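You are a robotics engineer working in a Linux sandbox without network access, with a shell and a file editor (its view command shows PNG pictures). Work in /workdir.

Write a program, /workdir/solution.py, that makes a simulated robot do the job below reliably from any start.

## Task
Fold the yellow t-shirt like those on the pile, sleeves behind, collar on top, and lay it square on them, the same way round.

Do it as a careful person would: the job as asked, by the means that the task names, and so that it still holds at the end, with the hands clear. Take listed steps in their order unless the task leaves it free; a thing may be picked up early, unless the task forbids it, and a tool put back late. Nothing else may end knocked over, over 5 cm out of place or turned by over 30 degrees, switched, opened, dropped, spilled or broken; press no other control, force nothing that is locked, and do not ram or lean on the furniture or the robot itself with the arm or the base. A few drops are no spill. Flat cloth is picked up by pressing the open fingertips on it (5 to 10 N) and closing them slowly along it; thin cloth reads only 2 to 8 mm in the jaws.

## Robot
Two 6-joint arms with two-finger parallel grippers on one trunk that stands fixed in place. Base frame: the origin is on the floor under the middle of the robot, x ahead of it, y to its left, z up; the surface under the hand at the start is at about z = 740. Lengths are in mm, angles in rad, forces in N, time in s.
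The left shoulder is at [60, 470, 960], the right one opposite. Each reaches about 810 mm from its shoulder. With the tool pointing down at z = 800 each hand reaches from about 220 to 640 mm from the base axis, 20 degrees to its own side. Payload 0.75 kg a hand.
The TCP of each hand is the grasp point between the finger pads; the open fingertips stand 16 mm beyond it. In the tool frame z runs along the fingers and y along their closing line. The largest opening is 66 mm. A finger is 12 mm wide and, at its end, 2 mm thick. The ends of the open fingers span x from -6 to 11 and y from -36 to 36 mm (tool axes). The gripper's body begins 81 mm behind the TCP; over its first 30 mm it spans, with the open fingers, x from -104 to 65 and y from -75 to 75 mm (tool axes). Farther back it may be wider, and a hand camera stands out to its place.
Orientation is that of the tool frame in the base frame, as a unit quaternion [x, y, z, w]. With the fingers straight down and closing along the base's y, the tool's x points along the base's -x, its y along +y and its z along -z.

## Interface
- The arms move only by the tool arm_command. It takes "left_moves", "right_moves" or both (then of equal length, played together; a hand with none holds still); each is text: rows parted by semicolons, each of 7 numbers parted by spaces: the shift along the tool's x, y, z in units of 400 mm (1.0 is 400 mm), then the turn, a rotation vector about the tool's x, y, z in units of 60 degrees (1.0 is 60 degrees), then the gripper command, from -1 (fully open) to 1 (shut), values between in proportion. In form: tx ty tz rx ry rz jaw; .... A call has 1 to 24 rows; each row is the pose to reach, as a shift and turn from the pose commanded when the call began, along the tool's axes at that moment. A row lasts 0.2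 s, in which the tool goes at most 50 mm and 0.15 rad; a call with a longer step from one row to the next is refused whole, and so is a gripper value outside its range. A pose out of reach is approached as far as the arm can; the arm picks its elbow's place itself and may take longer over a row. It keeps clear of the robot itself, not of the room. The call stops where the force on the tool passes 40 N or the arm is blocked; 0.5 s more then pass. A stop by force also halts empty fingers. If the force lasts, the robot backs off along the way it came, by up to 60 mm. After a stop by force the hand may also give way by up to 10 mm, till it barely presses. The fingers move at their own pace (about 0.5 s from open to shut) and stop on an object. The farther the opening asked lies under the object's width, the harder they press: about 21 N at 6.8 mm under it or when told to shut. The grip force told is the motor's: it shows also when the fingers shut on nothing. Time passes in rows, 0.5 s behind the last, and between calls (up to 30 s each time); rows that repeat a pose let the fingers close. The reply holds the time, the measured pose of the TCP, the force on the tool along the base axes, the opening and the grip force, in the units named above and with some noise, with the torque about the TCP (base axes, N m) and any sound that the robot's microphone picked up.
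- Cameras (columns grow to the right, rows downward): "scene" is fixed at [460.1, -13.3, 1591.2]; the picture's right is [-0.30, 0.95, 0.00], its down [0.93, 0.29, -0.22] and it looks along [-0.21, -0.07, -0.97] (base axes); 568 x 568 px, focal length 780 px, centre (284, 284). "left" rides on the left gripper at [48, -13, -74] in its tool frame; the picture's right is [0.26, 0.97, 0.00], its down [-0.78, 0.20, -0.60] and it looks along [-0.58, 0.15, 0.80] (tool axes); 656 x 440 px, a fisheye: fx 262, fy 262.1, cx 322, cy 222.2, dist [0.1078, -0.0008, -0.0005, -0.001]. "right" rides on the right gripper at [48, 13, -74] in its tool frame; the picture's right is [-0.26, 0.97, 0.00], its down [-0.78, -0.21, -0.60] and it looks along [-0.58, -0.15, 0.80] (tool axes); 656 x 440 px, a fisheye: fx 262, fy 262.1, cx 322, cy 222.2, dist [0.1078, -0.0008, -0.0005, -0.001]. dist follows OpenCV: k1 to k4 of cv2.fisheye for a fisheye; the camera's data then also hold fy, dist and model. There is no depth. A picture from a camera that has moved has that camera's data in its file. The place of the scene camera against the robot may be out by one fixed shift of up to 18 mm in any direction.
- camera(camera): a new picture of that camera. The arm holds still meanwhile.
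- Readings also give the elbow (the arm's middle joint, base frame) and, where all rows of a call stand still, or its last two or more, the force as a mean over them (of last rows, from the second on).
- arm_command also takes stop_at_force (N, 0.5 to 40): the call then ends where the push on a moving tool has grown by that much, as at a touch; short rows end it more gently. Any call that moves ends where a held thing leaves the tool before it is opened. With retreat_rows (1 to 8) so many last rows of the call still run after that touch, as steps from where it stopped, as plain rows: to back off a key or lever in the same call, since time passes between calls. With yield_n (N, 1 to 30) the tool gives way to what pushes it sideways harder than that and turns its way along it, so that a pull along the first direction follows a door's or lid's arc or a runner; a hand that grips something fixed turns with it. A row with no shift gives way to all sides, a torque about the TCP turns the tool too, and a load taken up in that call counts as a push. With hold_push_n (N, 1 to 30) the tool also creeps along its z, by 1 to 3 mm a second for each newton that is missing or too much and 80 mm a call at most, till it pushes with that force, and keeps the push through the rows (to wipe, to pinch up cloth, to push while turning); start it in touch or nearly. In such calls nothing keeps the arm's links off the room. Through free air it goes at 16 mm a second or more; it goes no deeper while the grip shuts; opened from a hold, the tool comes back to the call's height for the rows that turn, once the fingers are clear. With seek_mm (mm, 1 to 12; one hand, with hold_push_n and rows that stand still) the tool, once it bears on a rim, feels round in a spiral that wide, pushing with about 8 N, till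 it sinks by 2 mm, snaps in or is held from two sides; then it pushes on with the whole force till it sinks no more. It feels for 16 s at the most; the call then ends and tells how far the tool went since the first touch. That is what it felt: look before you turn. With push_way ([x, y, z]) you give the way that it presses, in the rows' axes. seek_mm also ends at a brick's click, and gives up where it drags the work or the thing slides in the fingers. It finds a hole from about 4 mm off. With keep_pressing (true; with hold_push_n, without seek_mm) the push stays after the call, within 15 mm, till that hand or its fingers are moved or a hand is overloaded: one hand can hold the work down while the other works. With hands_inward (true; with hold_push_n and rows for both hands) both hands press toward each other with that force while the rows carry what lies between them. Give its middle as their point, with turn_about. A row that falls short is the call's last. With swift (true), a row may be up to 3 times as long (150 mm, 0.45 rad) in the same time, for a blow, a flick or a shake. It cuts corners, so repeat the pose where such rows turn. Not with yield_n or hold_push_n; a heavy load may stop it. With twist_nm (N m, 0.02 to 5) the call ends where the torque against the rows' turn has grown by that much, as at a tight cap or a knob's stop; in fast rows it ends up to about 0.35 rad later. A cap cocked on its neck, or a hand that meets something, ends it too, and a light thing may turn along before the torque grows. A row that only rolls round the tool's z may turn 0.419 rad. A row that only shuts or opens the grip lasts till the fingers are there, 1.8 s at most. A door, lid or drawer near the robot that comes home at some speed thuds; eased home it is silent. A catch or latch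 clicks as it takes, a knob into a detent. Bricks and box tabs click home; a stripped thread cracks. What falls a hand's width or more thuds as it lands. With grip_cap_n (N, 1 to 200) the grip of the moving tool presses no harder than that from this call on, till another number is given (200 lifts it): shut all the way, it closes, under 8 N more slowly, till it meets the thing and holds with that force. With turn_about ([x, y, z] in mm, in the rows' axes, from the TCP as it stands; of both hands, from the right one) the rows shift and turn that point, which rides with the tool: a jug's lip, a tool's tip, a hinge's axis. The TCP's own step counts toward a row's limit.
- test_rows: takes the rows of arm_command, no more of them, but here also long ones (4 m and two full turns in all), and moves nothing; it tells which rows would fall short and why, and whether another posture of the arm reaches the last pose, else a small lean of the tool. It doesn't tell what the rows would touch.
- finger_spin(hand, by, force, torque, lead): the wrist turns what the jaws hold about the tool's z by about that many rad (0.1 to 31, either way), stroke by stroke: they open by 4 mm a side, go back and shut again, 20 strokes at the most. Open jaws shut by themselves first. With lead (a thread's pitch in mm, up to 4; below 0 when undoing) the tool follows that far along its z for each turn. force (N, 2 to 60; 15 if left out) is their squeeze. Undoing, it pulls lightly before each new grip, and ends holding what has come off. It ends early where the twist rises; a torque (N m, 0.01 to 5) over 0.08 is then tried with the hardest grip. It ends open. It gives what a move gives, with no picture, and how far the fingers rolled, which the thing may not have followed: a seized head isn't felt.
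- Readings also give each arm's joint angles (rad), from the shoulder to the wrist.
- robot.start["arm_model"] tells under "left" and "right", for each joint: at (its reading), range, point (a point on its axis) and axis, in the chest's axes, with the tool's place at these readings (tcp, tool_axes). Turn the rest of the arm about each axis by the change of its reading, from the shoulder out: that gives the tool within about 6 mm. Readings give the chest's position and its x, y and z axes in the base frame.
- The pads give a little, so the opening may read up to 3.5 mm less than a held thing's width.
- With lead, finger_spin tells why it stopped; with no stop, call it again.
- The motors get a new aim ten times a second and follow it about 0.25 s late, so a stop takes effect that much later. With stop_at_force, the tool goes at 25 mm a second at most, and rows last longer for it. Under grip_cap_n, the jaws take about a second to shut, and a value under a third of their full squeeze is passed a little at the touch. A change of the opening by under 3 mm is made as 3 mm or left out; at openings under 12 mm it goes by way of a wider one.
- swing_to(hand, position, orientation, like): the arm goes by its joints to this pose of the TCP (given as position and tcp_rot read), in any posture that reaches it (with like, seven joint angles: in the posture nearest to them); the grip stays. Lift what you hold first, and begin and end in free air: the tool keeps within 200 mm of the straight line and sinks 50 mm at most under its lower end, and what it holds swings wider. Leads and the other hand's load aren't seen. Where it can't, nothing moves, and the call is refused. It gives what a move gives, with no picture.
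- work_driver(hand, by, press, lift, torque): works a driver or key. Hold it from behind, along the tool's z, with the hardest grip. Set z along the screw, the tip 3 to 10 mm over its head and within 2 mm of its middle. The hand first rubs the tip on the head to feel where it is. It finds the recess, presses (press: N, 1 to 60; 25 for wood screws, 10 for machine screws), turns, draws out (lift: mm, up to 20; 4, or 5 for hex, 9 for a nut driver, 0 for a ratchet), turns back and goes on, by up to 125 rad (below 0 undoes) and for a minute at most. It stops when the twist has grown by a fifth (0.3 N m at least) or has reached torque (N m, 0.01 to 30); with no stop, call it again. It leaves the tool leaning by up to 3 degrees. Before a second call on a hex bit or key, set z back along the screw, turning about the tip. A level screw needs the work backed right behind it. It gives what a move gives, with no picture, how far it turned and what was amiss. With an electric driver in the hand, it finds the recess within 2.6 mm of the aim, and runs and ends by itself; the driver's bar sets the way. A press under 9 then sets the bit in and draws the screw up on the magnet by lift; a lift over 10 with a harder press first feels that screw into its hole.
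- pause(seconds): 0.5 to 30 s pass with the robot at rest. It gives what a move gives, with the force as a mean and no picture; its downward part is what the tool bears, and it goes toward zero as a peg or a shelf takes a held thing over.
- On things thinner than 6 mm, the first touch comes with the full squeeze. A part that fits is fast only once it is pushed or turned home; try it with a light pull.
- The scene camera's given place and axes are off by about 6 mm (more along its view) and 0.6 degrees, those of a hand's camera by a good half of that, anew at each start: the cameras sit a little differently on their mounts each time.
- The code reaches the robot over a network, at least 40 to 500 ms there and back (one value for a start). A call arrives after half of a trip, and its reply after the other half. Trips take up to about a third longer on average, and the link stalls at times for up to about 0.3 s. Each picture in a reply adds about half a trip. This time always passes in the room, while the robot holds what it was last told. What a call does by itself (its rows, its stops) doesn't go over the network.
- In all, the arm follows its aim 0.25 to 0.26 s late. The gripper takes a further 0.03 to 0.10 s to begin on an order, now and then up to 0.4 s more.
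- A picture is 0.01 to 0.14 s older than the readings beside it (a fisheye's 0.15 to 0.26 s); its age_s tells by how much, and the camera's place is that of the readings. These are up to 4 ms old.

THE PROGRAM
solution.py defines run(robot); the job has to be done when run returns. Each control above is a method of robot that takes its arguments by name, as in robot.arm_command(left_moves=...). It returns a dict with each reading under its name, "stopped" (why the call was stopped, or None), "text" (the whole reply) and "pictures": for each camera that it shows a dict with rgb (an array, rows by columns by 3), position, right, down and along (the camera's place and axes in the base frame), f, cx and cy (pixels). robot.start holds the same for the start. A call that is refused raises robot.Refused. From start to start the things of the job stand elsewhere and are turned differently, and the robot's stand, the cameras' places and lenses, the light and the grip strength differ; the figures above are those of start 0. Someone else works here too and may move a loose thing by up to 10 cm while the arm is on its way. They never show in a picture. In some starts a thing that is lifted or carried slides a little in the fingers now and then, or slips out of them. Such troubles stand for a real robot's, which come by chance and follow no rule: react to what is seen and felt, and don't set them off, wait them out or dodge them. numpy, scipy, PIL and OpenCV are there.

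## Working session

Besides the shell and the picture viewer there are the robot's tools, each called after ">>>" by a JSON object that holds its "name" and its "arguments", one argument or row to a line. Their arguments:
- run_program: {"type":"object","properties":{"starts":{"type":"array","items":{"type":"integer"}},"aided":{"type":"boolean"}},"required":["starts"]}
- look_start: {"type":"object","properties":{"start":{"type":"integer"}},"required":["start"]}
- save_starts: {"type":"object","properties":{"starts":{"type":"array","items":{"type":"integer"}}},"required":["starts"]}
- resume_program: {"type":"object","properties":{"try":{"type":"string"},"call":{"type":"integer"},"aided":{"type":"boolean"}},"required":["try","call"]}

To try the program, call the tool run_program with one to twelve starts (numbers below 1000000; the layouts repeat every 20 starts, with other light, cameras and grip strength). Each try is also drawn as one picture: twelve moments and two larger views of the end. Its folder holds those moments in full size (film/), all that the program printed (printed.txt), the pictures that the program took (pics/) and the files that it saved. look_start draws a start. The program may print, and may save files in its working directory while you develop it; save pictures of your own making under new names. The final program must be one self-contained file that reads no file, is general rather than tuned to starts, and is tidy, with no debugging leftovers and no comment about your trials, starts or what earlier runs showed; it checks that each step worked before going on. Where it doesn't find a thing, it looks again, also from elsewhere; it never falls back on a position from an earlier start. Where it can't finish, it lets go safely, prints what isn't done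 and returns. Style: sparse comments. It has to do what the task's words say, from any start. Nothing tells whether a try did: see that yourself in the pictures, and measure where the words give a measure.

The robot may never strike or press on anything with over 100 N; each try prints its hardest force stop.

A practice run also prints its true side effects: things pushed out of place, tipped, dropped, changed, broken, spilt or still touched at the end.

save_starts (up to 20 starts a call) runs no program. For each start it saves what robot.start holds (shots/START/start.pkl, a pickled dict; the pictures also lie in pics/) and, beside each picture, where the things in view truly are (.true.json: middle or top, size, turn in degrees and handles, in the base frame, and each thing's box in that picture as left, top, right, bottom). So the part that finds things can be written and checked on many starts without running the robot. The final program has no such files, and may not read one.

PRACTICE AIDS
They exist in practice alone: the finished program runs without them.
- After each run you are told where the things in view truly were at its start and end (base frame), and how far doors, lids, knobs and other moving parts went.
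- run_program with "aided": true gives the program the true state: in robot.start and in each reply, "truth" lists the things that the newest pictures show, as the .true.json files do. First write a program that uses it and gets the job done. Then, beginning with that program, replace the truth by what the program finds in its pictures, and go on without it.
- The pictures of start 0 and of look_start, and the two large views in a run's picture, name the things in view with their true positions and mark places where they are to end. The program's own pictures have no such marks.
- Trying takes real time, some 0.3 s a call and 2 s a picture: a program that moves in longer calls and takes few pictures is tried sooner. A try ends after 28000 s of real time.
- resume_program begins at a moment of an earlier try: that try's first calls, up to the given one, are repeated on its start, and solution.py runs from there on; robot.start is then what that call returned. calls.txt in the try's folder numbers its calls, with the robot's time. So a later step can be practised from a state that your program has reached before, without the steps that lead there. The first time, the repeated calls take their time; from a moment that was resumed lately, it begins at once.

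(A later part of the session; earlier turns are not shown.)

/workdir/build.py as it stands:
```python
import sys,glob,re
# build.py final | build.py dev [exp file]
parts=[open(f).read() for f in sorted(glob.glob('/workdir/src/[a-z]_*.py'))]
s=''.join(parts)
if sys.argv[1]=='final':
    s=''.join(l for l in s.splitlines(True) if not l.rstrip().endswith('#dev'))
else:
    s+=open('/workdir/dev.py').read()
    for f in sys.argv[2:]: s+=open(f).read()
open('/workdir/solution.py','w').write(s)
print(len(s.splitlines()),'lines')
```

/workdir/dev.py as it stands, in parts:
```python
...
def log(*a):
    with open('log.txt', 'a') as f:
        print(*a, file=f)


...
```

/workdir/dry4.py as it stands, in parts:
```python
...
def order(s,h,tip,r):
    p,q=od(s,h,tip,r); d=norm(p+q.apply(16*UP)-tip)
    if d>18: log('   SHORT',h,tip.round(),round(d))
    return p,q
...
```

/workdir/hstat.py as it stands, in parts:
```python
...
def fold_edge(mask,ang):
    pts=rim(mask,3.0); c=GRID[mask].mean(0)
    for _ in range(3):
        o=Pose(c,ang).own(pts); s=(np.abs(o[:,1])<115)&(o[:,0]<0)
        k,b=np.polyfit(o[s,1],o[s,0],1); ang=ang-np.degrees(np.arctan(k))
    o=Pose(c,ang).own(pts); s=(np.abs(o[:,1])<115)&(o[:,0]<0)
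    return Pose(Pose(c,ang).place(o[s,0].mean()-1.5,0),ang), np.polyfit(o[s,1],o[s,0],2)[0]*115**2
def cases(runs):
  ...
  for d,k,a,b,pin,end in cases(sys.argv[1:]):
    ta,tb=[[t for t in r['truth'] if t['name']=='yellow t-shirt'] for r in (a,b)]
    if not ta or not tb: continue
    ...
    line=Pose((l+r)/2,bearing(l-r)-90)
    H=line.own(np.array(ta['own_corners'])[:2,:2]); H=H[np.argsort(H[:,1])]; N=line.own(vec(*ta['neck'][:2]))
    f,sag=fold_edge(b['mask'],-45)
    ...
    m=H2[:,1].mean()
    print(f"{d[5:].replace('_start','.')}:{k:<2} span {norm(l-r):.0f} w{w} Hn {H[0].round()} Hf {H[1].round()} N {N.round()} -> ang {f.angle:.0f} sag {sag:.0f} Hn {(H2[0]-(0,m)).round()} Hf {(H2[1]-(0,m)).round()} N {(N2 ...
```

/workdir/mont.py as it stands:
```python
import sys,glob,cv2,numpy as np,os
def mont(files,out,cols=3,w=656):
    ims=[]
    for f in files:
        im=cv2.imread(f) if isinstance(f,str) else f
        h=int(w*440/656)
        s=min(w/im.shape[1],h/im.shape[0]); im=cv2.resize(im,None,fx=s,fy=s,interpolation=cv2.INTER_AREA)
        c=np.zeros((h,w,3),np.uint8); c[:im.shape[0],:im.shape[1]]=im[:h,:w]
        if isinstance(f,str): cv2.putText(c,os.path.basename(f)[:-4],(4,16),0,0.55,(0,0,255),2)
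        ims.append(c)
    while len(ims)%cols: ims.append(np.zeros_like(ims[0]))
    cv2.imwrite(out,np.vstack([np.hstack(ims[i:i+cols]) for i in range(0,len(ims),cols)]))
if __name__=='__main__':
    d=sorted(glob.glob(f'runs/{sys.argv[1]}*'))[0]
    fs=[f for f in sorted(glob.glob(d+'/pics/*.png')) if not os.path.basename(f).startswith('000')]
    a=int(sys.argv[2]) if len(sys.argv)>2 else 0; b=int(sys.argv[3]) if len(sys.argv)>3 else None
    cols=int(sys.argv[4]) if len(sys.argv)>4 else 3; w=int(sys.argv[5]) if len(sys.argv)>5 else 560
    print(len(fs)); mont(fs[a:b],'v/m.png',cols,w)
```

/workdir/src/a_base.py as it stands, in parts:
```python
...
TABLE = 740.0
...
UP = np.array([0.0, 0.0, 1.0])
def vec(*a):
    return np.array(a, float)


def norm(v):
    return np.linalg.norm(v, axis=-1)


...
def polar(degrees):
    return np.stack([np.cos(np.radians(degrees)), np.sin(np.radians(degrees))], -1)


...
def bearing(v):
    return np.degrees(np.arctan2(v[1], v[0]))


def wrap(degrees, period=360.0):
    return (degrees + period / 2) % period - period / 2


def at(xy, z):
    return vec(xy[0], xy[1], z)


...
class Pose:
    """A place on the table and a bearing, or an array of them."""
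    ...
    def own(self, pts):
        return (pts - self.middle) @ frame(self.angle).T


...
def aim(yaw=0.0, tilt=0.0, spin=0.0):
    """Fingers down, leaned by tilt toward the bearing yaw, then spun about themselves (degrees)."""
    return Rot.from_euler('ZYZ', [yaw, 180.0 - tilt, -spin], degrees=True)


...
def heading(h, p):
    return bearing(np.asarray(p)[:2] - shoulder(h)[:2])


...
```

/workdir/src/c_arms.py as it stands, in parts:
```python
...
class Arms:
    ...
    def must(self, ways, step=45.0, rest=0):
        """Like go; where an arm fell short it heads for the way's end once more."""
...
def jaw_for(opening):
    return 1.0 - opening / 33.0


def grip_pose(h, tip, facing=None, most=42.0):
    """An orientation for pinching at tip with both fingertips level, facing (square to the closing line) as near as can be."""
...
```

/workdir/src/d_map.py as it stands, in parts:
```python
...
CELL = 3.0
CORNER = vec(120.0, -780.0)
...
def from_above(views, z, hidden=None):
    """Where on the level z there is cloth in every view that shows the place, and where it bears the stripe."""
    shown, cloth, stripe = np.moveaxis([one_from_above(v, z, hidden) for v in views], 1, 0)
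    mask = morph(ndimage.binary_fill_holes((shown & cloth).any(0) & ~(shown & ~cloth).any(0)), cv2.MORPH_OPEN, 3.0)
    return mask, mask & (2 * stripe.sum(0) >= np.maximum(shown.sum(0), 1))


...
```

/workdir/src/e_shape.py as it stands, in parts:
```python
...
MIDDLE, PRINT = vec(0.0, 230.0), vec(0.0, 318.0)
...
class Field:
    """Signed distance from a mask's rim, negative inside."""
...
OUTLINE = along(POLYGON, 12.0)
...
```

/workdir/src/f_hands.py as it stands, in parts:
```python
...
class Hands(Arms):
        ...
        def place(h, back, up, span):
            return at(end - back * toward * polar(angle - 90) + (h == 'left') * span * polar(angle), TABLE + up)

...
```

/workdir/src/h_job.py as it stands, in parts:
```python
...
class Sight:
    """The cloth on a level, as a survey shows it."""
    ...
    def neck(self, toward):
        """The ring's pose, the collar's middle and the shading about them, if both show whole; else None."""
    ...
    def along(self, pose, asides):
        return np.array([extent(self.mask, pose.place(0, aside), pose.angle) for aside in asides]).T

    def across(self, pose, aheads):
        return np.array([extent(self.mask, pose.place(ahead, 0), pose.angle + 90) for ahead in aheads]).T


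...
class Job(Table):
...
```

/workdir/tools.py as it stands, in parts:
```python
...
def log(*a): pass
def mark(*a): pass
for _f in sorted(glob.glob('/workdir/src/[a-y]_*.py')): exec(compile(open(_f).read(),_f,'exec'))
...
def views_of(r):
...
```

View /workdir/v/m.png

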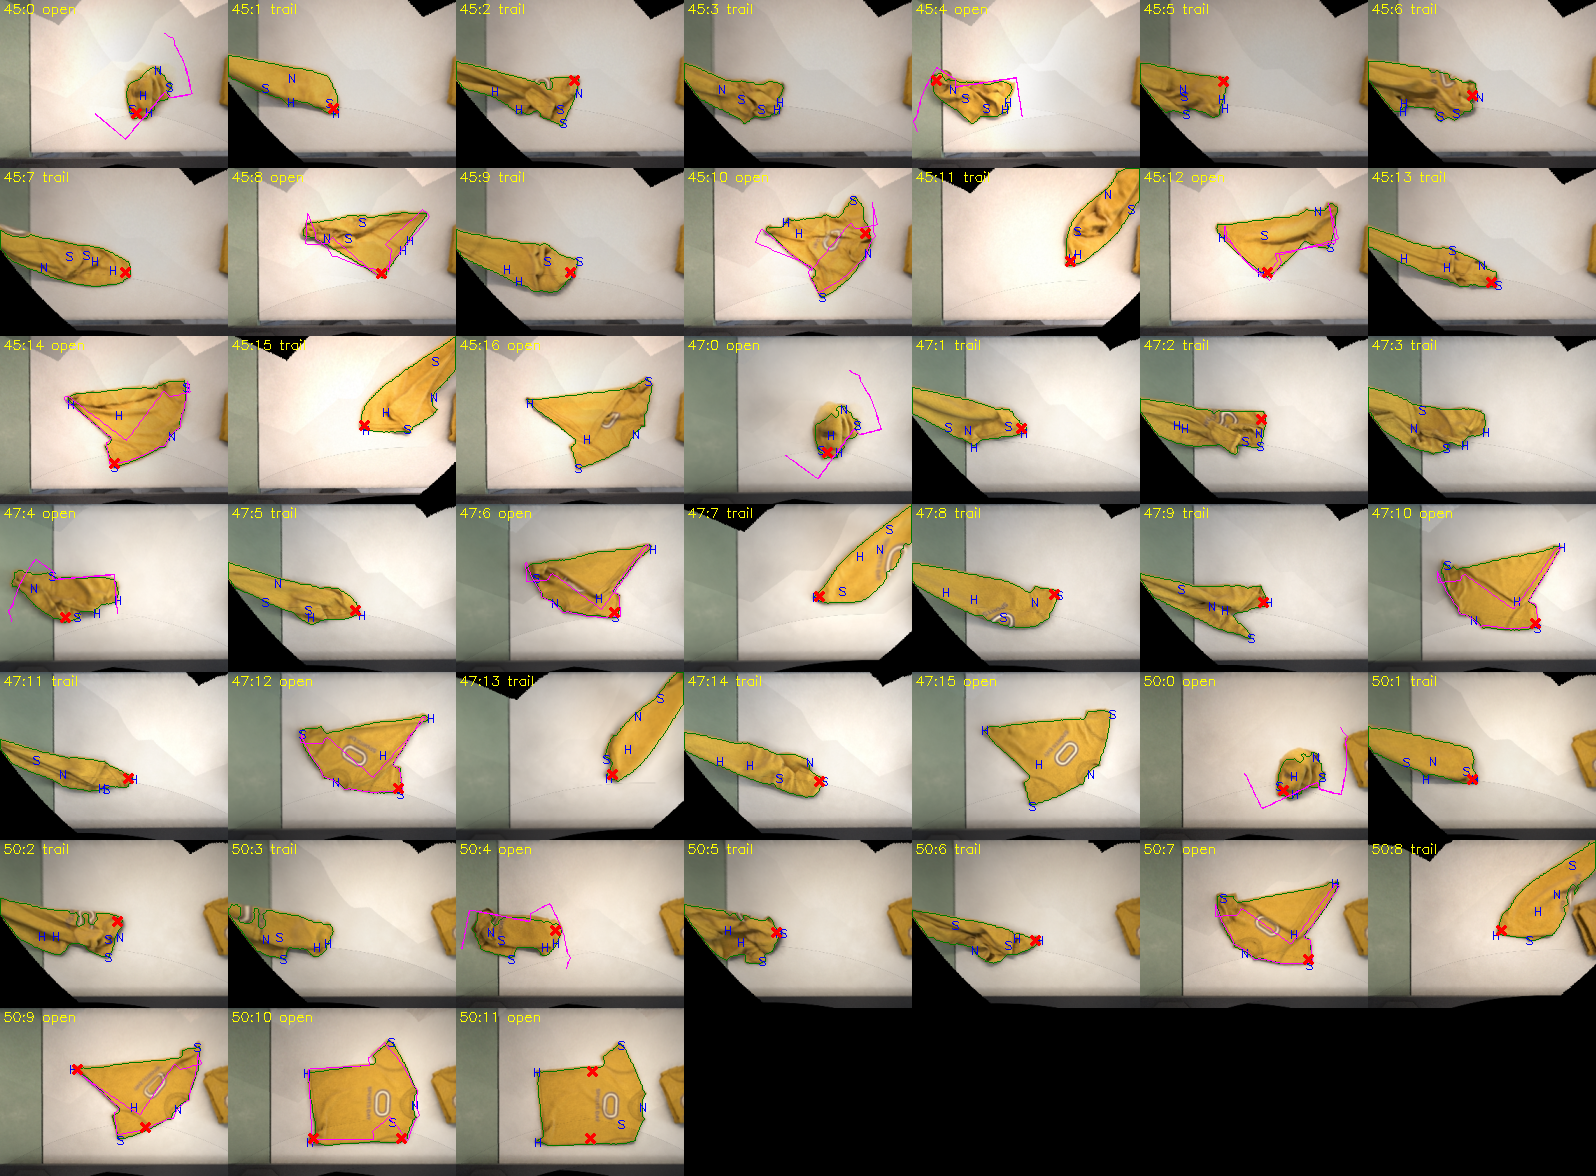

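```bash
cd /workdir && for d in runs/04[5-8]_* runs/053_*; do if grep -q "] hang \[" $d/log.txt 2>/dev/null; then echo $d; grep -v "^     own" $d/log.txt | grep -B2 "] hang \[" | sed -E 's/hang \[\[.*\]\]/hang/' | cut -c1-170; grep -m1 "on pile" $d/log.txt | cut -c1-200; fi; done | head -120; cat pstat.py
```

```text
runs/045_start17
[312.0 211s] down | l [326 181 743] d[ 1 -4 12] F[-8  8 24] w49.9 | r [457  73 755] d[14  7 34] F[ 7  6 24] w49.1
[314.2 221s] pinched | l [330 177 743] d[ 5 -8  9] F[ 1 -2 17] w5.9 | r [455  70 746] d[12  4 22] F[-6 -4 15] w6.6
[321.8 267s] hang | l [ 299 -160 1131] d[ -1  -1 -14] F[-4 16 -8] w5.5 | r [ 405 -302 1136] d[  6   2 -10] F[10  4  6] w5.5
      on pile: corners [[-128, -77], [134, -78], [129, 80], [-116, 81]] own [[102, -4], [93, -6], [-31, 71], [2, -35]] neck [ 92. -29.] top 820.0
runs/046_start1
[273.4 1389s] down | l [325 174 746] d[ 2 -5 16] F[-6  7 19] w49.8 | r [446  69 759] d[ 8 11 38] F[ 6  5 21] w49.1
[276.2 1428s] pinched | l [329 171 746] d[ 6 -8 13] F[-1  1 14] w3.5 | r [446  66 752] d[ 8  8 28] F[-6 -5 13] w7.9
[284.2 1506s] hang | l [ 300 -139 1147] d[1 3 2] F[-4 16 -8] w3.2 | r [ 440 -236 1137] d[ 4  3 -8] F[13  6  7] w6.1
      on pile: corners [[-116, -87], [115, -76], [97, 81], [-114, 99]] own [[65, 2], [55, 36], [30, -132], [-27, -30]] neck [104. -23.] top 831.0
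runs/046_start11
[430.6 2478s] down | l [323 187 743] d[ 4 -4 13] F[-7  8 16] w50.1 | r [436  76 754] d[ 7 13 33] F[ 7  7 17] w49.4
[432.8 2490s] pinched | l [327 185 743] d[ 7 -6 10] F[ 0  0 13] w4.0 | r [435  72 748] d[ 5  9 24] F[-8 -7 12] w6.6
[440.0 2528s] hang | l [ 305 -122 1143] d[ 2  2 -2] F[-4 15 -8] w3.9 | r [ 426 -240 1138] d[ 5  2 -8] F[10  6  5] w4.8
      on pile: corners [[-129, -80], [96, -105], [113, 85], [-116, 76]] own [[99, -11], [67, -76], [49, 12], [-37, -28]] neck [111.  12.] top 821.0
runs/046_start14
[251.1 1360s] down | l [335 158 747] d[ 6 -6 16] F[-7  6 22] w49.7 | r [453  54 755] d[ 6 10 33] F[ 6  4 18] w49.0
[253.1 1386s] pinched | l [337 155 745] d[ 8 -9 12] F[ 1 -1 10] w5.2 | r [453  52 748] d[ 6  8 24] F[ 0  2 11] w6.6
[260.1 1474s] hang | l [ 285 -128 1144] d[-1  4 -1] F[-3 16 -8] w4.5 | r [ 432 -213 1134] d[  5   5 -12] F[7 5 2] w5.6
      on pile: corners [[-114, -98], [90, -103], [123, 78], [-100, 110]] own [[92, 6], [46, -77], [-9, -28], [-6, -44]] neck [101. -31.] top 833.0
runs/046_start15
[369.4 1868s] down | l [347 145 750] d[ 6 -7 21] F[-7  8 19] w49.9 | r [475  54 756] d[ 9 14 35] F[ 7  5 21] w49.5
[372.1 1900s] pinched | l [348 139 750] d[  6 -13  17] F[-1 -5 18] w4.6 | r [471  51 747] d[ 6 11 23] F[-10  -8  12] w6.2
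[380.1 1977s] hang | l [ 308 -147 1144] d[-2  2 -1] F[-4 14 -6] w4.1 | r [ 431 -261 1135] d[  6   1 -11] F[14  6  7] w4.4
      on pile: corners [[-140, -81], [98, -92], [109, 85], [-109, 114]] own [[100, 3], [21, -57], [-40, 35], [19, -39]] neck [ 92. -36.] top 824.0
runs/046_start16
[225.7 1090s] down | l [332 182 745] d[ 5 -7 15] F[-8  6 21] w49.9 | r [445  72 754] d[ 6 11 33] F[ 8  8 19] w49.0
[228.3 1124s] pinched | l [336 180 745] d[ 8 -9 12] F[ 1 -3 12] w6.6 | r [444  71 747] d[ 5 10 23] F[-10  -8  11] w7.3
[235.4 1236s] hang | l [ 278 -159 1145] d[ 1 -1  1] F[-3 10 -4] w3.8 | r [ 385 -282 1138] d[ 3  2 -8] F[12  4  7] w3.1
      on pile: corners [[-117, -93], [77, -90], [100, 78], [-122, 82]] own [[88, -19], [92, 38], [4, 44], [-8, -57]] neck [106.  -1.] top 829.0
runs/046_start3
[268.3 1237s] down | l [335 158 748] d[ 4 -6 18] F[-6  7 20] w49.4 | r [462  65 757] d[ 6 12 37] F[ 7  5 18] w48.5
[270.5 1269s] pinched | l [338 156 747] d[ 7 -9 14] F[ 2 -2  9] w4.0 | r [460  62 748] d[ 5  9 24] F[-4 -2 11] w6.1
[277.6 1356s] hang | l [ 285 -143 1148] d[0 1 3] F[1 0 2] w3.4 | r [ 421 -241 1139] d[ 4  0 -7] F[13  6  8] w4.2
      on pile: corners [[-125, -92], [102, -77], [101, 88], [-108, 74]] own [[62, -47], [56, -38], [-36, -36], [25, -28]] neck [ 93. -36.] top 841.0
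runs/046_start5
[323.4 1662s] down | l [333 186 744] d[ 5 -4 14] F[-6  7 18] w49.9 | r [445  75 757] d[ 7 14 35] F[ 5  4 17] w49.0
[325.5 1686s] pinched | l [337 184 745] d[ 8 -6 11] F[ 3  0 10] w6.7 | r [443  72 750] d[ 5 11 26] F[-9 -8 12] w6.4
[333.1 1765s] hang | l [ 279 -163 1143] d[ 2  2 -2] F[-3 15 -8] w6.1 | r [ 381 -296 1141] d[ 3  0 -5] F[9 4 6] w4.9
      on pile: corners [[-98, -123], [90, -108], [110, 81], [-130, 89]] own [[92, 37], [81, -45], [-7, -66], [-27, -32]] neck [ 99. -21.] top 830.0
runs/048_start24
[246.7 1443s] down | l [325 191 746] d[ 4 -3 14] F[-6  8 20] w50.0 | r [429  68 752] d[ 7 10 28] F[10 10 17] w50.0
[248.9 1468s] pinched | l [329 189 747] d[ 8 -5 11] F[ 1  1 13] w4.2 | r [427  66 749] d[ 5  8 21] F[-10 -10  10] w6.2
[256.4 1554s] hang | l [ 277 -151 1147] d[0 3 2] F[1 1 2] w3.5 | r [ 386 -284 1139] d[ 4  1 -7] F[12  4  7] w5.0
      on pile: corners [[-120, -84], [106, -92], [114, 79], [-121, 65]] own [[65, -48], [95, -85], [54, 4], [-14, -40]] neck [131.   5.] top 829.0
runs/053_start42
[317.6 1997s] down | l [326 193 742] d[ 4 -4 10] F[-5  6 14] w49.9 | r [428  66 752] d[ 6  8 28] F[ 7  7 17] w49.5
[319.9 2019s] pinched | l [328 192 742] d[ 6 -5  8] F[ 1 -1  9] w5.4 | r [428  66 748] d[ 6  8 20] F[-9 -9  9] w6.5
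[327.2 2085s] hang | l [ 287 -150 1148] d[-1  1  3] F[-1  6 -3] w5.0 | r [ 435 -245 1134] d[  5   1 -12] F[6 3 1] w4.0
      on pile: corners [[-119, -87], [122, -98], [114, 80], [-134, 101]] own [[61, -37], [116, -68], [34, 40], [-55, -40]] neck [103.  14.] top 821.0
runs/053_start43
[418.3 2484s] down | l [340 199 744] d[ 4 -5 12] F[-6  4 17] w50.0 | r [447  83 757] d[ 6 13 34] F[ 8  7 18] w49.4
[420.7 2506s] pinched | l [343 198 744] d[ 7 -5  8] F[ 2 -2  8] w4.4 | r [446  78 749] d[ 4  9 20] F[-6 -6 10] w3.8
[428.0 2569s] hang | l [ 293 -135 1144] d[ 3  1 -1] F[-3 13 -7] w4.2 | r [ 423 -241 1139] d[ 4  2 -7] F[13  7  8] w3.1
      on pile: corners [[-120, -87], [108, -99], [109, 93], [-127, 105]] own [[95, 10], [114, -38], [25, 43], [-36, -49]] neck [98. 10.] top 817.0
runs/053_start44
[431.0 2606s] down | l [326 174 746] d[ 4 -6 14] F[-6  7 20] w49.4 | r [446  65 754] d[ 8 10 30] F[10  9 16] w49.8
[433.6 2628s] pinched | l [326 172 745] d[ 4 -7  8] F[ 0 -1  9] w3.8 | r [445  63 747] d[ 6  8 19] F[ 1  2 10] w7.0
[441.3 2683s] hang | l [ 277 -154 1141] d[ 0 -2 -4] F[0 3 0] w3.8 | r [ 385 -288 1141] d[ 3 -2 -5] F[11  4  7] w4.1
      on pile: corners [[-136, -83], [102, -74], [120, 78], [-125, 93]] own [[95, -27], [78, -42], [19, -83], [-21, -47]] neck [99.  7.] top 822.0
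runs/053_start46
[298.5 1705s] down | l [325 192 744] d[ 2 -5 12] F[-5  6 16] w49.6 | r [431  68 754] d[ 7 11 31] F[ 8  8 18] w49.6
[300.7 1724s] pinched | l [330 192 744] d[ 6 -5  9] F[ 0  2 13] w4.2 | r [429  65 750] d[ 5  8 20] F[ 0  0 10] w5.6
[308.1 1788s] hang | l [ 284 -152 1146] d[0 3 1] F[-3 13 -6] w3.4 | r [ 432 -244 1136] d[  5   2 -10] F[15  6  8] w3.9
      on pile: corners [[-116, -93], [84, -104], [123, 73], [-119, 51]] own [[93, -31], [63, -33], [27, -96], [-12, -15]] neck [107.  -1.] top 832.0
runs/053_start48
[347.3 1904s] down | l [325 200 746] d[ 7 -4 13] F[-8  7 19] w50.1 | r [422  72 751] d[ 5  8 27] F[ 9 10 15] w50.1
[349.9 1939s] pinched | l [328 200 746] d[ 8 -4  8] F[ 1  1 10] w6.7 | r [422  71 747] d[ 5  8 22] F[-8 -8 10] w8.2
[357.7 2034s] hang | l [ 270 -165 1143] d[-3  3 -2] F[-3 13 -6] w6.2 | r [ 391 -292 1139] d[ 2 -1 -7] F[11  5  7] w5.4
      on pile: corners [[-109, -91], [103, -102], [109, 89], [-130, 74]] own [[61, -29], [67, -72], [48, -107], [-14, -55]] neck [117.  10.] top 827.0
runs/053_start50
[389.9 2576s] down | l [327 196 743] d[ 7  3 11] F[-4  5  6] w49.8 | r [431  60 753] d[10  5 29] F[ 7  6 20] w49.6
[392.3 2595s] pinched | l [335 192 742] d[15 -2 14] F[ 2 -2 11] w6.5 | r [429  58 748] d[ 8  3 18] F[-7 -6 11] w3.4
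[399.7 2685s] hang | l [ 295 -152 1148] d[0 4 3] F[ 0  6 -2] w4.2 | r [ 440 -251 1136] d[  2   0 -10] F[ 2  2 -1] w3.1
      on pile: corners [[-105, -87], [87, -91], [111, 68], [-162, 92]] own [[-42, -66], [-94, 44], [32, 47], [-53, -39]] neck [96. 14.] top 834.0
import sys,glob,re,numpy as np
rows=[]
for run in sys.argv[1:]:
  for d in sorted(glob.glob(f'runs/{run}_*')):
    L=[l for l in open(d+'/log.txt') if not l.startswith('     own')]
    def parse(l):
        o={}
        for m in re.finditer(r'\| ([lr]) \[([^\]]*)\] d\[([^\]]*)\] F\[([^\]]*)\] w([\d.]+)',l):
            o[m[1]]=[np.array(m[k].split(),float) for k in (2,3,4)]+[float(m[5])]
        return o
    for i,l in enumerate(L):
        if '] down |' in l or '] stop |' in l and '] down |' not in L[i-2]:
            a=parse(l); stop='] stop |' in l
            nxt=L[i+1] if i+1<len(L) else ''
            for h in 'lr':
                p,dd,F,w=a[h]
                if p[2]<775 and (w>20 or stop):
                    reach=np.hypot(p[0]-60,p[1]-(470 if h=='l' else -470))
                    res='DESC '+L[i-1][7:40] if stop else ('w%.1f Fz%d'%(parse(nxt)[h][3],parse(nxt)[h][2][2]) if 'pinched' in nxt else 'STOP '+nxt[7:40])
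                    rows.append((reach,d[5:],h,p,dd,F,w,res))
rows.sort(key=lambda r:r[0])
for r in rows:
    if 'w'!=r[7][0]: print(round(r[0]),*r[1:])
for lo,hi in ((200,400),(400,480),(480,560),(560,620),(620,670),(670,760)):
    R=[r for r in rows if lo<=r[0]<hi and r[7][0]=='w']
    if R:
        print(lo,hi,len(R),'z',np.percentile([r[3][2] for r in R],[10,50,90]).round(),'lag',np.percentile([r[4][2] for r in R],[10,50,90]).round(),'Fz',np.percentile([r[5][2] for r in R],[10,50,90]).round(),'|F|',np.percentile([np.linalg.norm(r[5]) for r in R],[10,50,90]).round(),'miss',sum(float(r[7].split()[0][1:])<1.7 for r in R))
print([ (round(r[0]),r[4][2],r[5][2],r[7]) for r in rows if r[7][0]=='w' and float(r[7].split()[0][1:])<2.4])
print('radial')
for lo,hi in ((200,400),(400,480),(480,560),(560,620),(620,670),(670,760)):
    R=[r for r in rows if lo<=r[0]<hi and r[7][0] in 'wS']
    A=[]
    for r in R:
        u=r[3][:2]-(60,470 if r[2]=='l' else -470); u/=np.linalg.norm(u)
        A.append((r[4][:2]@u,r[4][2],r[5][:2]@u,r[5][2]))
    A=np.array(A); c=np.linalg.lstsq(np.c_[A[:,:2]],A[:,2],rcond=None)[0]
    print(lo,hi,'d_rad',np.percentile(A[:,0],[10,50,90]).round(1),'F_rad',np.percentile(A[:,2],[10,50,90]).round(),'F_rad=',c.round(2),'null ratio',round(-c[1]/c[0],2))
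```

```bash
cd /workdir && cat > h2.py <<'EOF'
from hstat import *
def fit_part(field,sel,guess):
    pts=OUTLINE[sel]-MIDDLE
    def m(x): return field(Pose(x[:2],x[2]).place(pts[:,1],pts[:,0]))
    r=optimize.least_squares(m,vec(*guess.middle,guess.angle),loss='soft_l1',f_scale=3.0,x_scale=(3,3,1))
    return Pose(r.x[:2],r.x[2]),np.abs(r.fun).mean()
rows=[]
for d,k,a,b,pin,end in cases(sys.argv[1:]):
    tb=[t for t in b['truth'] if t['name']=='yellow t-shirt'][0]
    l,r=a['marks'][-2:]
    line=Pose((l+r)/2,bearing(l-r)-90)
    F=Field(a['mask'],CORNER,CELL); u,v=OUTLINE.T
    up,e1=fit_part(F,(v>380)&(np.abs(u)<145),line)
    al,e2=fit_part(F,((v>380)&(np.abs(u)<145))|((v<2)&(u>-110))|((u>150)&(v<250)),line)
    lo,e3=fit_part(F,((v<2)&(u>-110))|((u>150)&(v<250)),line)
    f,sag=fold_edge(b['mask'],-45)
    V=views_of(b); S=Sight(V,748,*from_above(V,748)); S.mask=b['mask']; S.printed&=b['mask']
    n=S.neck(-45.)
    if n is None: print(d,'no neck'); continue
    sk=wrap(bearing(n[1]-n[0].middle)-f.angle); rs=wrap(n[0].angle-f.angle)
    H2=f.own(np.array(tb['own_corners'])[:2,:2]); H2=H2[np.argsort(H2[:,1])]; N2=f.own(vec(*tb['neck'][:2])); m=H2[:,1].mean()
    ring=f.own(n[0].middle); col=f.own(n[1]); ax=Pose(f.place(0,ring[1]),f.angle)
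    ends=S.across(ax,[20])[:,0]
    row=[wrap(p.angle-line.angle) for p in (up,al,lo)]+[line.own(p.middle)[0] for p in (up,al,lo)]+[sk,rs,N2[1]-m,N2[1]-ring[1],H2[0,0]-H2[1,0],N2[0]]
    rows.append(row)
    print(f"{d[5:].replace('_start','.')}:{k:<2}",'ang up/all/low',np.round(row[:3],1),'shift',np.round(row[3:6]),'e',np.round([e1,e2,e3],1),'| skew %.1f ring %.1f Nlat %.0f N-ring %.0f hemskew %.0f N %.0f'%tuple(row[6:]),'ring',ring[0].round(),'col',col[0].round(),'front',S.along(ax,(-95,0,95))[1].round(),'ends',ends.round())
R=np.array(rows); print(np.corrcoef(R.T)[:6,6:].round(2))
EOF
sed -i 's/^def mark(\*a): pass/def mark(*a): pass\ndef say(*a): pass/' tools.py; grep -n "a-y" tools.py; python h2.py 053 048 2>&1 | cut -c1-250; python h2.py 046 2>&1 | cut -c1-250
```

```text
6:for _f in sorted(glob.glob('/workdir/src/[a-y]_*.py')): exec(compile(open(_f).read(),_f,'exec'))
053.40:10 ang up/all/low [-1.4 -1.8 -2.7] shift [4. 6. 8.] e [1.4 3.7 3.5] | skew -7.3 ring -6.9 Nlat -38 N-ring -10 hemskew 49 N 250 ring 97.0 col 227.0 front [219. 242. 230.] ends [-144.  188.]
053.41:13 ang up/all/low [-0.4 -2.4 -3. ] shift [11. 12. 13.] e [1.6 2.1 1.4] | skew -6.7 ring -7.5 Nlat -12 N-ring -6 hemskew 38 N 254 ring 99.0 col 229.0 front [236. 259. 235.] ends [-158.  158.]
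053.42:7  ang up/all/low [1.3 3.5 3.9] shift [-6. -8. -9.] e [3.9 2.7 1.4] | skew -3.2 ring -0.7 Nlat -5 N-ring -1 hemskew 5 N 226 ring 85.0 col 221.0 front [246. 241. 239.] ends [-163.  173.]
053.43:10 ang up/all/low [3.1 3.  2.6] shift [ -4. -10. -12.] e [5. 3. 1.] | skew -1.0 ring -0.6 Nlat 9 N-ring -8 hemskew -4 N 220 ring 81.0 col 219.0 front [232. 235. 236.] ends [-177.  178.]
053.44:10 ang up/all/low [3.1 8.5 9.4] shift [-9. -4. -2.] e [3.8 3.4 1.6] | skew 5.2 ring 2.5 Nlat 6 N-ring 14 hemskew 12 N 232 ring 80.0 col 215.0 front [253. 251. 240.] ends [-158.  171.]
053.46:7  ang up/all/low [1.1 2.4 2.3] shift [-15. -23. -24.] e [5.7 3.5 1.4] | skew -1.0 ring 3.8 Nlat 2 N-ring 1 hemskew 9 N 216 ring 87.0 col 218.0 front [243. 245. 244.] ends [-164.  162.]
053.48:7  ang up/all/low [0.2 4.8 5.2] shift [5. 5. 6.] e [5.  3.2 1.1] | skew -2.1 ring -3.0 Nlat -19 N-ring -3 hemskew -28 N 235 ring 94.0 col 229.0 front [230. 236. 235.] ends [-163.  175.]
053.49:15 ang up/all/low [3.7 8.5 8.7] shift [-18.  -8.  -5.] e [4.7 4.7 1.1] | skew -5.4 ring -1.6 Nlat 7 N-ring -12 hemskew 41 N 214 ring 77.0 col 213.0 front [253. 247. 236.] ends [-166.  173.]
053.50:11 ang up/all/low [0.4 7.2 7.7] shift [-2.  5.  7.] e [3.6 3.8 0.8] | skew -6.2 ring -6.7 Nlat -24 N-ring -19 hemskew 7 N 224 ring 88.0 col 223.0 front [236. 232. 227.] ends [-161.  191.]
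053.51:11 ang up/all/low [6.3 6.8 6.8] shift [-9. -7. -6.] e [5.3 4.5 2.3] | skew 10.5 ring 12.2 Nlat 42 N-ring 28 hemskew -30 N 193 ring 53.0 col 187.0 front [239. 247. 237.] ends [-177.  216.]
048.24:4  ang up/all/low [-0.3 -0.1 -0.7] shift [8. 6. 4.] e [1.4 2.4 2.2] | skew -3.8 ring -2.9 Nlat -18 N-ring -3 hemskew 29 N 258 ring 93.0 col 231.0 front [228. 248. 239.] ends [-155.  175.]
[[ 0.79  0.83  0.95  0.64 -0.49 -0.85]
 [ 0.49  0.47  0.51  0.26 -0.45 -0.7 ]
 [ 0.49  0.46  0.49  0.26 -0.46 -0.68]
 [-0.39 -0.59 -0.59 -0.23  0.15  0.8 ]
 [-0.42 -0.66 -0.59 -0.3   0.3   0.72]
 [-0.39 -0.63 -0.56 -0.29  0.3   0.64]]
046.1:5  ang up/all/low [0.8 2.4 3.7] shift [ -3.  -9. -13.] e [2.9 4.6 3.2] | skew 0.5 ring 6.8 Nlat -30 N-ring -20 hemskew -58 N 228 ring 83.0 col 220.0 front [230. 237. 235.] ends [-154.  153.]
046.3:6  ang up/all/low [-1.6 -0.3  0.3] shift [  2.  -9. -15.] e [3.6 5.3 1.2] | skew -3.7 ring -7.5 Nlat -20 N-ring -15 hemskew -69 N 216 ring 76.0 col 214.0 front [207. 227. 236.] ends [-134.  170.]
046.5:7  ang up/all/low [1.1 4.7 4.5] shift [ -2. -10. -14.] e [2.3 4.4 1.6] | skew -1.2 ring -0.4 Nlat -12 N-ring -16 hemskew -39 N 224 ring 79.0 col 217.0 front [226. 243. 239.] ends [-156.  165.]
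runs/046_start6 no neck
runs/046_start9 no neck
046.11:12 ang up/all/low [-1.5  0.7  2.6] shift [-5. -8. -9.] e [4.  3.9 3.2] | skew 5.6 ring 7.8 Nlat -16 N-ring 18 hemskew -34 N 238 ring 90.0 col 219.0 front [236. 242. 232.] ends [-155.  200.]
runs/046_start14 no neck
046.15:7  ang up/all/low [0.6 1.5 2.3] shift [ -3.  -9. -12.] e [5.2 4.8 3.3] | skew -2.7 ring -0.5 Nlat -16 N-ring -14 hemskew -71 N 226 ring 84.0 col 216.0 front [209. 216. 224.] ends [-164.  187.]
046.16:4  ang up/all/low [-0.  -1.8 -2.3] shift [-6. -9. -9.] e [2.3 3.7 2.1] | skew -1.0 ring -6.5 Nlat 3 N-ring 1 hemskew 16 N 229 ring 72.0 col 208.0 front [237. 234. 228.] ends [-163.  175.]
[[-0.29  0.13 -0.01 -0.6   0.   -0.03]
 [ 0.04  0.48 -0.45 -0.45 -0.43 -0.02]
 [ 0.26  0.7  -0.66 -0.29 -0.57  0.14]
 [-0.59 -0.31 -0.56 -0.64 -0.78 -0.84]
 [ 0.68  0.31  0.02  0.79  0.3   0.6 ]
 [ 0.71  0.3   0.48  0.89  0.67  0.86]]
```

```bash
cd /workdir && python pstat.py 053 | cut -c1-330; grep -h "] down |" runs/053_*/log.txt | python -c "
import sys,re,numpy as np
for l in sys.stdin:
    m=re.search(r'\| l \[([^\]]*)\] d\[([^\]]*)\] F\[([^\]]*)\] w([\d.]+)',l); p=np.array(m[1].split(),float)
    r=np.hypot(p[0]-60,p[1]-470)
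    if p[2]<775 and r<400 and float(m[4])>20: print(round(r),m[0])
" | sort -n | head -40
```

```text
294 053_start50 l [285. 281. 740.] [ 4. -4.  6.] [ 2. -1.  4.] 34.0 STOP stopped in row 5 (left hand): the
294 053_start50 l [288. 284. 740.] [ 6. -1.  0.] [0. 1. 0.] 33.6 STOP stopped in row 5 (left hand): the
432 053_start50 r [ 285. -101.  742.] [1. 3. 6.] [0. 0. 6.] 34.2 STOP stopped in row 5 (left hand): the
437 053_start50 r [288. -97. 742.] [ 4.  7. 12.] [ 0.  2. 10.] 33.8 STOP stopped in row 5 (left hand): the
200 400 15 z [741. 743. 746.] lag [ 8. 10. 13.] Fz [ 8. 14. 20.] |F| [ 8. 16. 22.] miss 0
400 480 22 z [741. 743. 745.] lag [11. 13. 15.] Fz [11. 13. 19.] |F| [11. 13. 20.] miss 0
480 560 52 z [740. 742. 745.] lag [13. 14. 17.] Fz [10. 13. 15.] |F| [10. 13. 16.] miss 0
560 620 30 z [740. 742. 744.] lag [14. 16. 18.] Fz [11. 13. 15.] |F| [12. 15. 20.] miss 0
620 670 34 z [743. 745. 752.] lag [18. 21. 28.] Fz [10. 12. 16.] |F| [10. 13. 20.] miss 0
670 760 19 z [746. 747. 749.] lag [24. 24. 27.] Fz [12. 14. 18.] |F| [14. 17. 21.] miss 1
[(535, np.float64(13.0), np.float64(14.0), 'w2.3 Fz10'), (558, np.float64(14.0), np.float64(8.0), 'w2.0 Fz11'), (560, np.float64(14.0), np.float64(13.0), 'w2.2 Fz12'), (585, np.float64(17.0), np.float64(13.0), 'w2.0 Fz12'), (586, np.float64(15.0), np.float64(12.0), 'w2.0 Fz9'), (596, np.float64(14.0), np.float64(12.0), 'w2.2 Fz1
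radial
200 400 d_rad [5.2 6.3 7.9] F_rad [-8. -2.  2.] F_rad= [ 0.86 -0.9 ] null ratio 1.05
400 480 d_rad [5.8 7.2 8.8] F_rad [-3.  0.  2.] F_rad= [ 1.12 -0.66] null ratio 0.59
480 560 d_rad [5.4 7.1 8.6] F_rad [-4.  1.  4.] F_rad= [ 0.96 -0.39] null ratio 0.41
560 620 d_rad [5.  6.7 8. ] F_rad [-16.   4.  10.] F_rad= [ 2.76 -1.08] null ratio 0.39
620 670 d_rad [ 7.2  9.1 10.7] F_rad [-7.  4. 11.] F_rad= [ 2.17 -0.72] null ratio 0.33
670 760 d_rad [ 7.6  9.4 10.7] F_rad [-14.  -9.  -2.] F_rad= [ 4.37 -1.95] null ratio 0.45
294 | l [285 281 740] d[ 4 -4  6] F[ 2 -1  4] w34.0
294 | l [288 284 740] d[ 6 -1  0] F[0 1 0] w33.6
297 | l [325 335 742] d[ 7 -4  8] F[2 0 8] w34.4
298 | l [308 305 743] d[ 3 -5  9] F[ 0  2 18] w33.9
313 | l [338 327 743] d[ 5 -4  8] F[ 0  2 13] w33.6
315 | l [357 366 745] d[ 6 -4 10] F[-2  0 21] w34.0
350 | l [370 307 742] d[ 7 -4  9] F[2 0 8] w34.0
356 | l [335 244 744] d[ 6 -5 11] F[ 0  2 16] w34.4
371 | l [336 222 741] d[ 3 -5  9] F[ 1  0 12] w33.9
372 | l [370 265 741] d[ 5 -4  9] F[-3  2 11] w33.6
378 | l [325 200 746] d[ 7 -4 13] F[-8  7 19] w50.1
383 | l [327 196 743] d[ 7  3 11] F[-4  5  6] w49.8
384 | l [325 192 744] d[ 2 -5 12] F[-5  6 16] w49.6
384 | l [326 193 742] d[ 4 -4 10] F[-5  6 14] w49.9
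390 | l [340 199 744] d[ 4 -5 12] F[-6  4 17] w50.0
395 | l [410 286 743] d[ 4 -4 11] F[-3  2 13] w33.7
398 | l [326 174 746] d[ 4 -6 14] F[-6  7 20] w49.4
```

```bash
cd /workdir && cat > exp/t1.py <<'EOF'


def run(robot):
    g = Job(robot)
    def poses(l, r, ang, off, up):
        rl = grip_pose('left', at(l, TABLE), ang + off)
        return {'left': (at(l - 8 * polar(heading('left', l)), TABLE + up), rl), 'right': (at(r - 8 * polar(heading('right', r)), TABLE + up), aim(ang, -10))}
    g.must({h: (*p, jaw_for(34)) for h, p in poses(vec(600, 70), vec(295, 50), 0, -15, 200).items()})
    for l, r, ang in (((561, 36), (299, 52), -6), ((550, 20), (299, 45), -6), ((540, 30), (299, 45), -4), ((560, 60), (310, 60), 0), ((560, 10), (310, 35), -6), ((560, 80), (300, 60), 4)):
        for off in (0, -12, -24):
            out = []
            P = poses(vec(*l), vec(*r), ang, off, 0)
            for up in (130, -15):
                moves = {}
                for h, (p, q) in poses(vec(*l), vec(*r), ang, off, up).items():
                    p, q = g.order(h, p, q); p0, r0 = g.sent[h]
                    moves[h + '_moves'] = ' '.join(f'{n:.5f}' for n in (*r0.inv().apply(p - p0) / 400, *(r0.inv() * q).as_rotvec() * 3 / np.pi, 0))
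                out.append(robot.test_rows(**moves)['text'][:150].replace('\n', ' | '))
            z = P['left'][1].apply(UP)
            log(l, r, ang, off, 'tilt', round(np.degrees(np.arccos(-z[2]))), 'wrists', round(norm(P['left'][0] - 200 * z - P['right'][0] + 200 * P['right'][1].apply(UP))), out)
EOF
python build.py dev exp/t1.py
```

```text
1454 lines
```

>>> {"name": "run_program", "arguments": {
  "starts": [49],
  "aided": true
}}

```text
start 49: the program ran to its end; ended at 5 s after 37 calls; force stops 0; side effects: none; picture: runs/054_start49/film.png
truly, at the start (base frame, mm): yellow t-shirt middle [482.0, 53.0, 775.0], its own corners (two of the hem, then the upper outer ends) [[402.0, 61.0, 742.0], [479.0, 76.0, 741.0], [494.0, -47.0, 741.0], [425.0, 128.0, 743.0]], the middle of its top edge [572.0, -4.0, 742.0], 17% lying open; folded yellow t-shirt middle [521.0, -379.0, 771.0], turned -106.0 degrees; folded yellow t-shirt middle [531.0, -380.0, 750.0], turned -108.0 degrees
truly, at the end (base frame, mm): yellow t-shirt middle [482.0, 53.0, 775.0], its own corners (two of the hem, then the upper outer ends) [[402.0, 61.0, 742.0], [479.0, 76.0, 741.0], [494.0, -47.0, 741.0], [425.0, 128.0, 743.0]], the middle of its top edge [572.0, -4.0, 742.0], 17% lying open
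```

```bash
cd /workdir && cut -c1-330 runs/054_start49/log.txt | head -30
```

```text
(561, 36) (299, 52) -6 0 tilt 30 wrists 128 ['every row is in reach', 'every row is in reach']
(561, 36) (299, 52) -6 -12 tilt 24 wrists 150 ['every row is in reach', 'every row is in reach']
(561, 36) (299, 52) -6 -24 tilt 21 wrists 167 ['every row is in reach', 'every row is in reach']
(550, 20) (299, 45) -6 0 tilt 30 wrists 117 ['every row is in reach', 'every row is in reach']
(550, 20) (299, 45) -6 -12 tilt 27 wrists 130 ['every row is in reach', 'every row is in reach']
(550, 20) (299, 45) -6 -24 tilt 24 wrists 148 ['every row is in reach', 'every row is in reach']
(540, 30) (299, 45) -4 0 tilt 24 wrists 124 ['every row is in reach', 'every row is in reach']
(540, 30) (299, 45) -4 -12 tilt 21 wrists 137 ['every row is in reach', 'every row is in reach']
(540, 30) (299, 45) -4 -24 tilt 18 wrists 152 ['every row is in reach', 'every row is in reach']
(560, 60) (310, 60) 0 0 tilt 24 wrists 132 ['every row is in reach', 'every row is in reach']
(560, 60) (310, 60) 0 -12 tilt 18 wrists 154 ['every row is in reach', 'every row is in reach']
(560, 60) (310, 60) 0 -24 tilt 18 wrists 161 ['every row is in reach', 'every row is in reach']
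(560, 10) (310, 35) -6 0 tilt 42 wrists 94 ['left hand would fall short: row 1 (row 1: the arm would meet the other arm; short by 26.0 mm and 0.07 rad; no clear posture reaches the last pose from', 'left hand would fall short: row 1 (row 1: the arm would meet the other arm; short by 70.0 mm and 0.087 rad; another posture of the 
(560, 10) (310, 35) -6 -12 tilt 33 wrists 116 ['every row is in reach', 'every row is in reach']
(560, 10) (310, 35) -6 -24 tilt 30 wrists 135 ['every row is in reach', 'every row is in reach']
(560, 80) (300, 60) 4 0 tilt 18 wrists 163 ['every row is in reach', 'every row is in reach']
(560, 80) (300, 60) 4 -12 tilt 15 wrists 175 ['every row is in reach', 'every row is in reach']
(560, 80) (300, 60) 4 -24 tilt 15 wrists 180 ['every row is in reach', 'every row is in reach']
```

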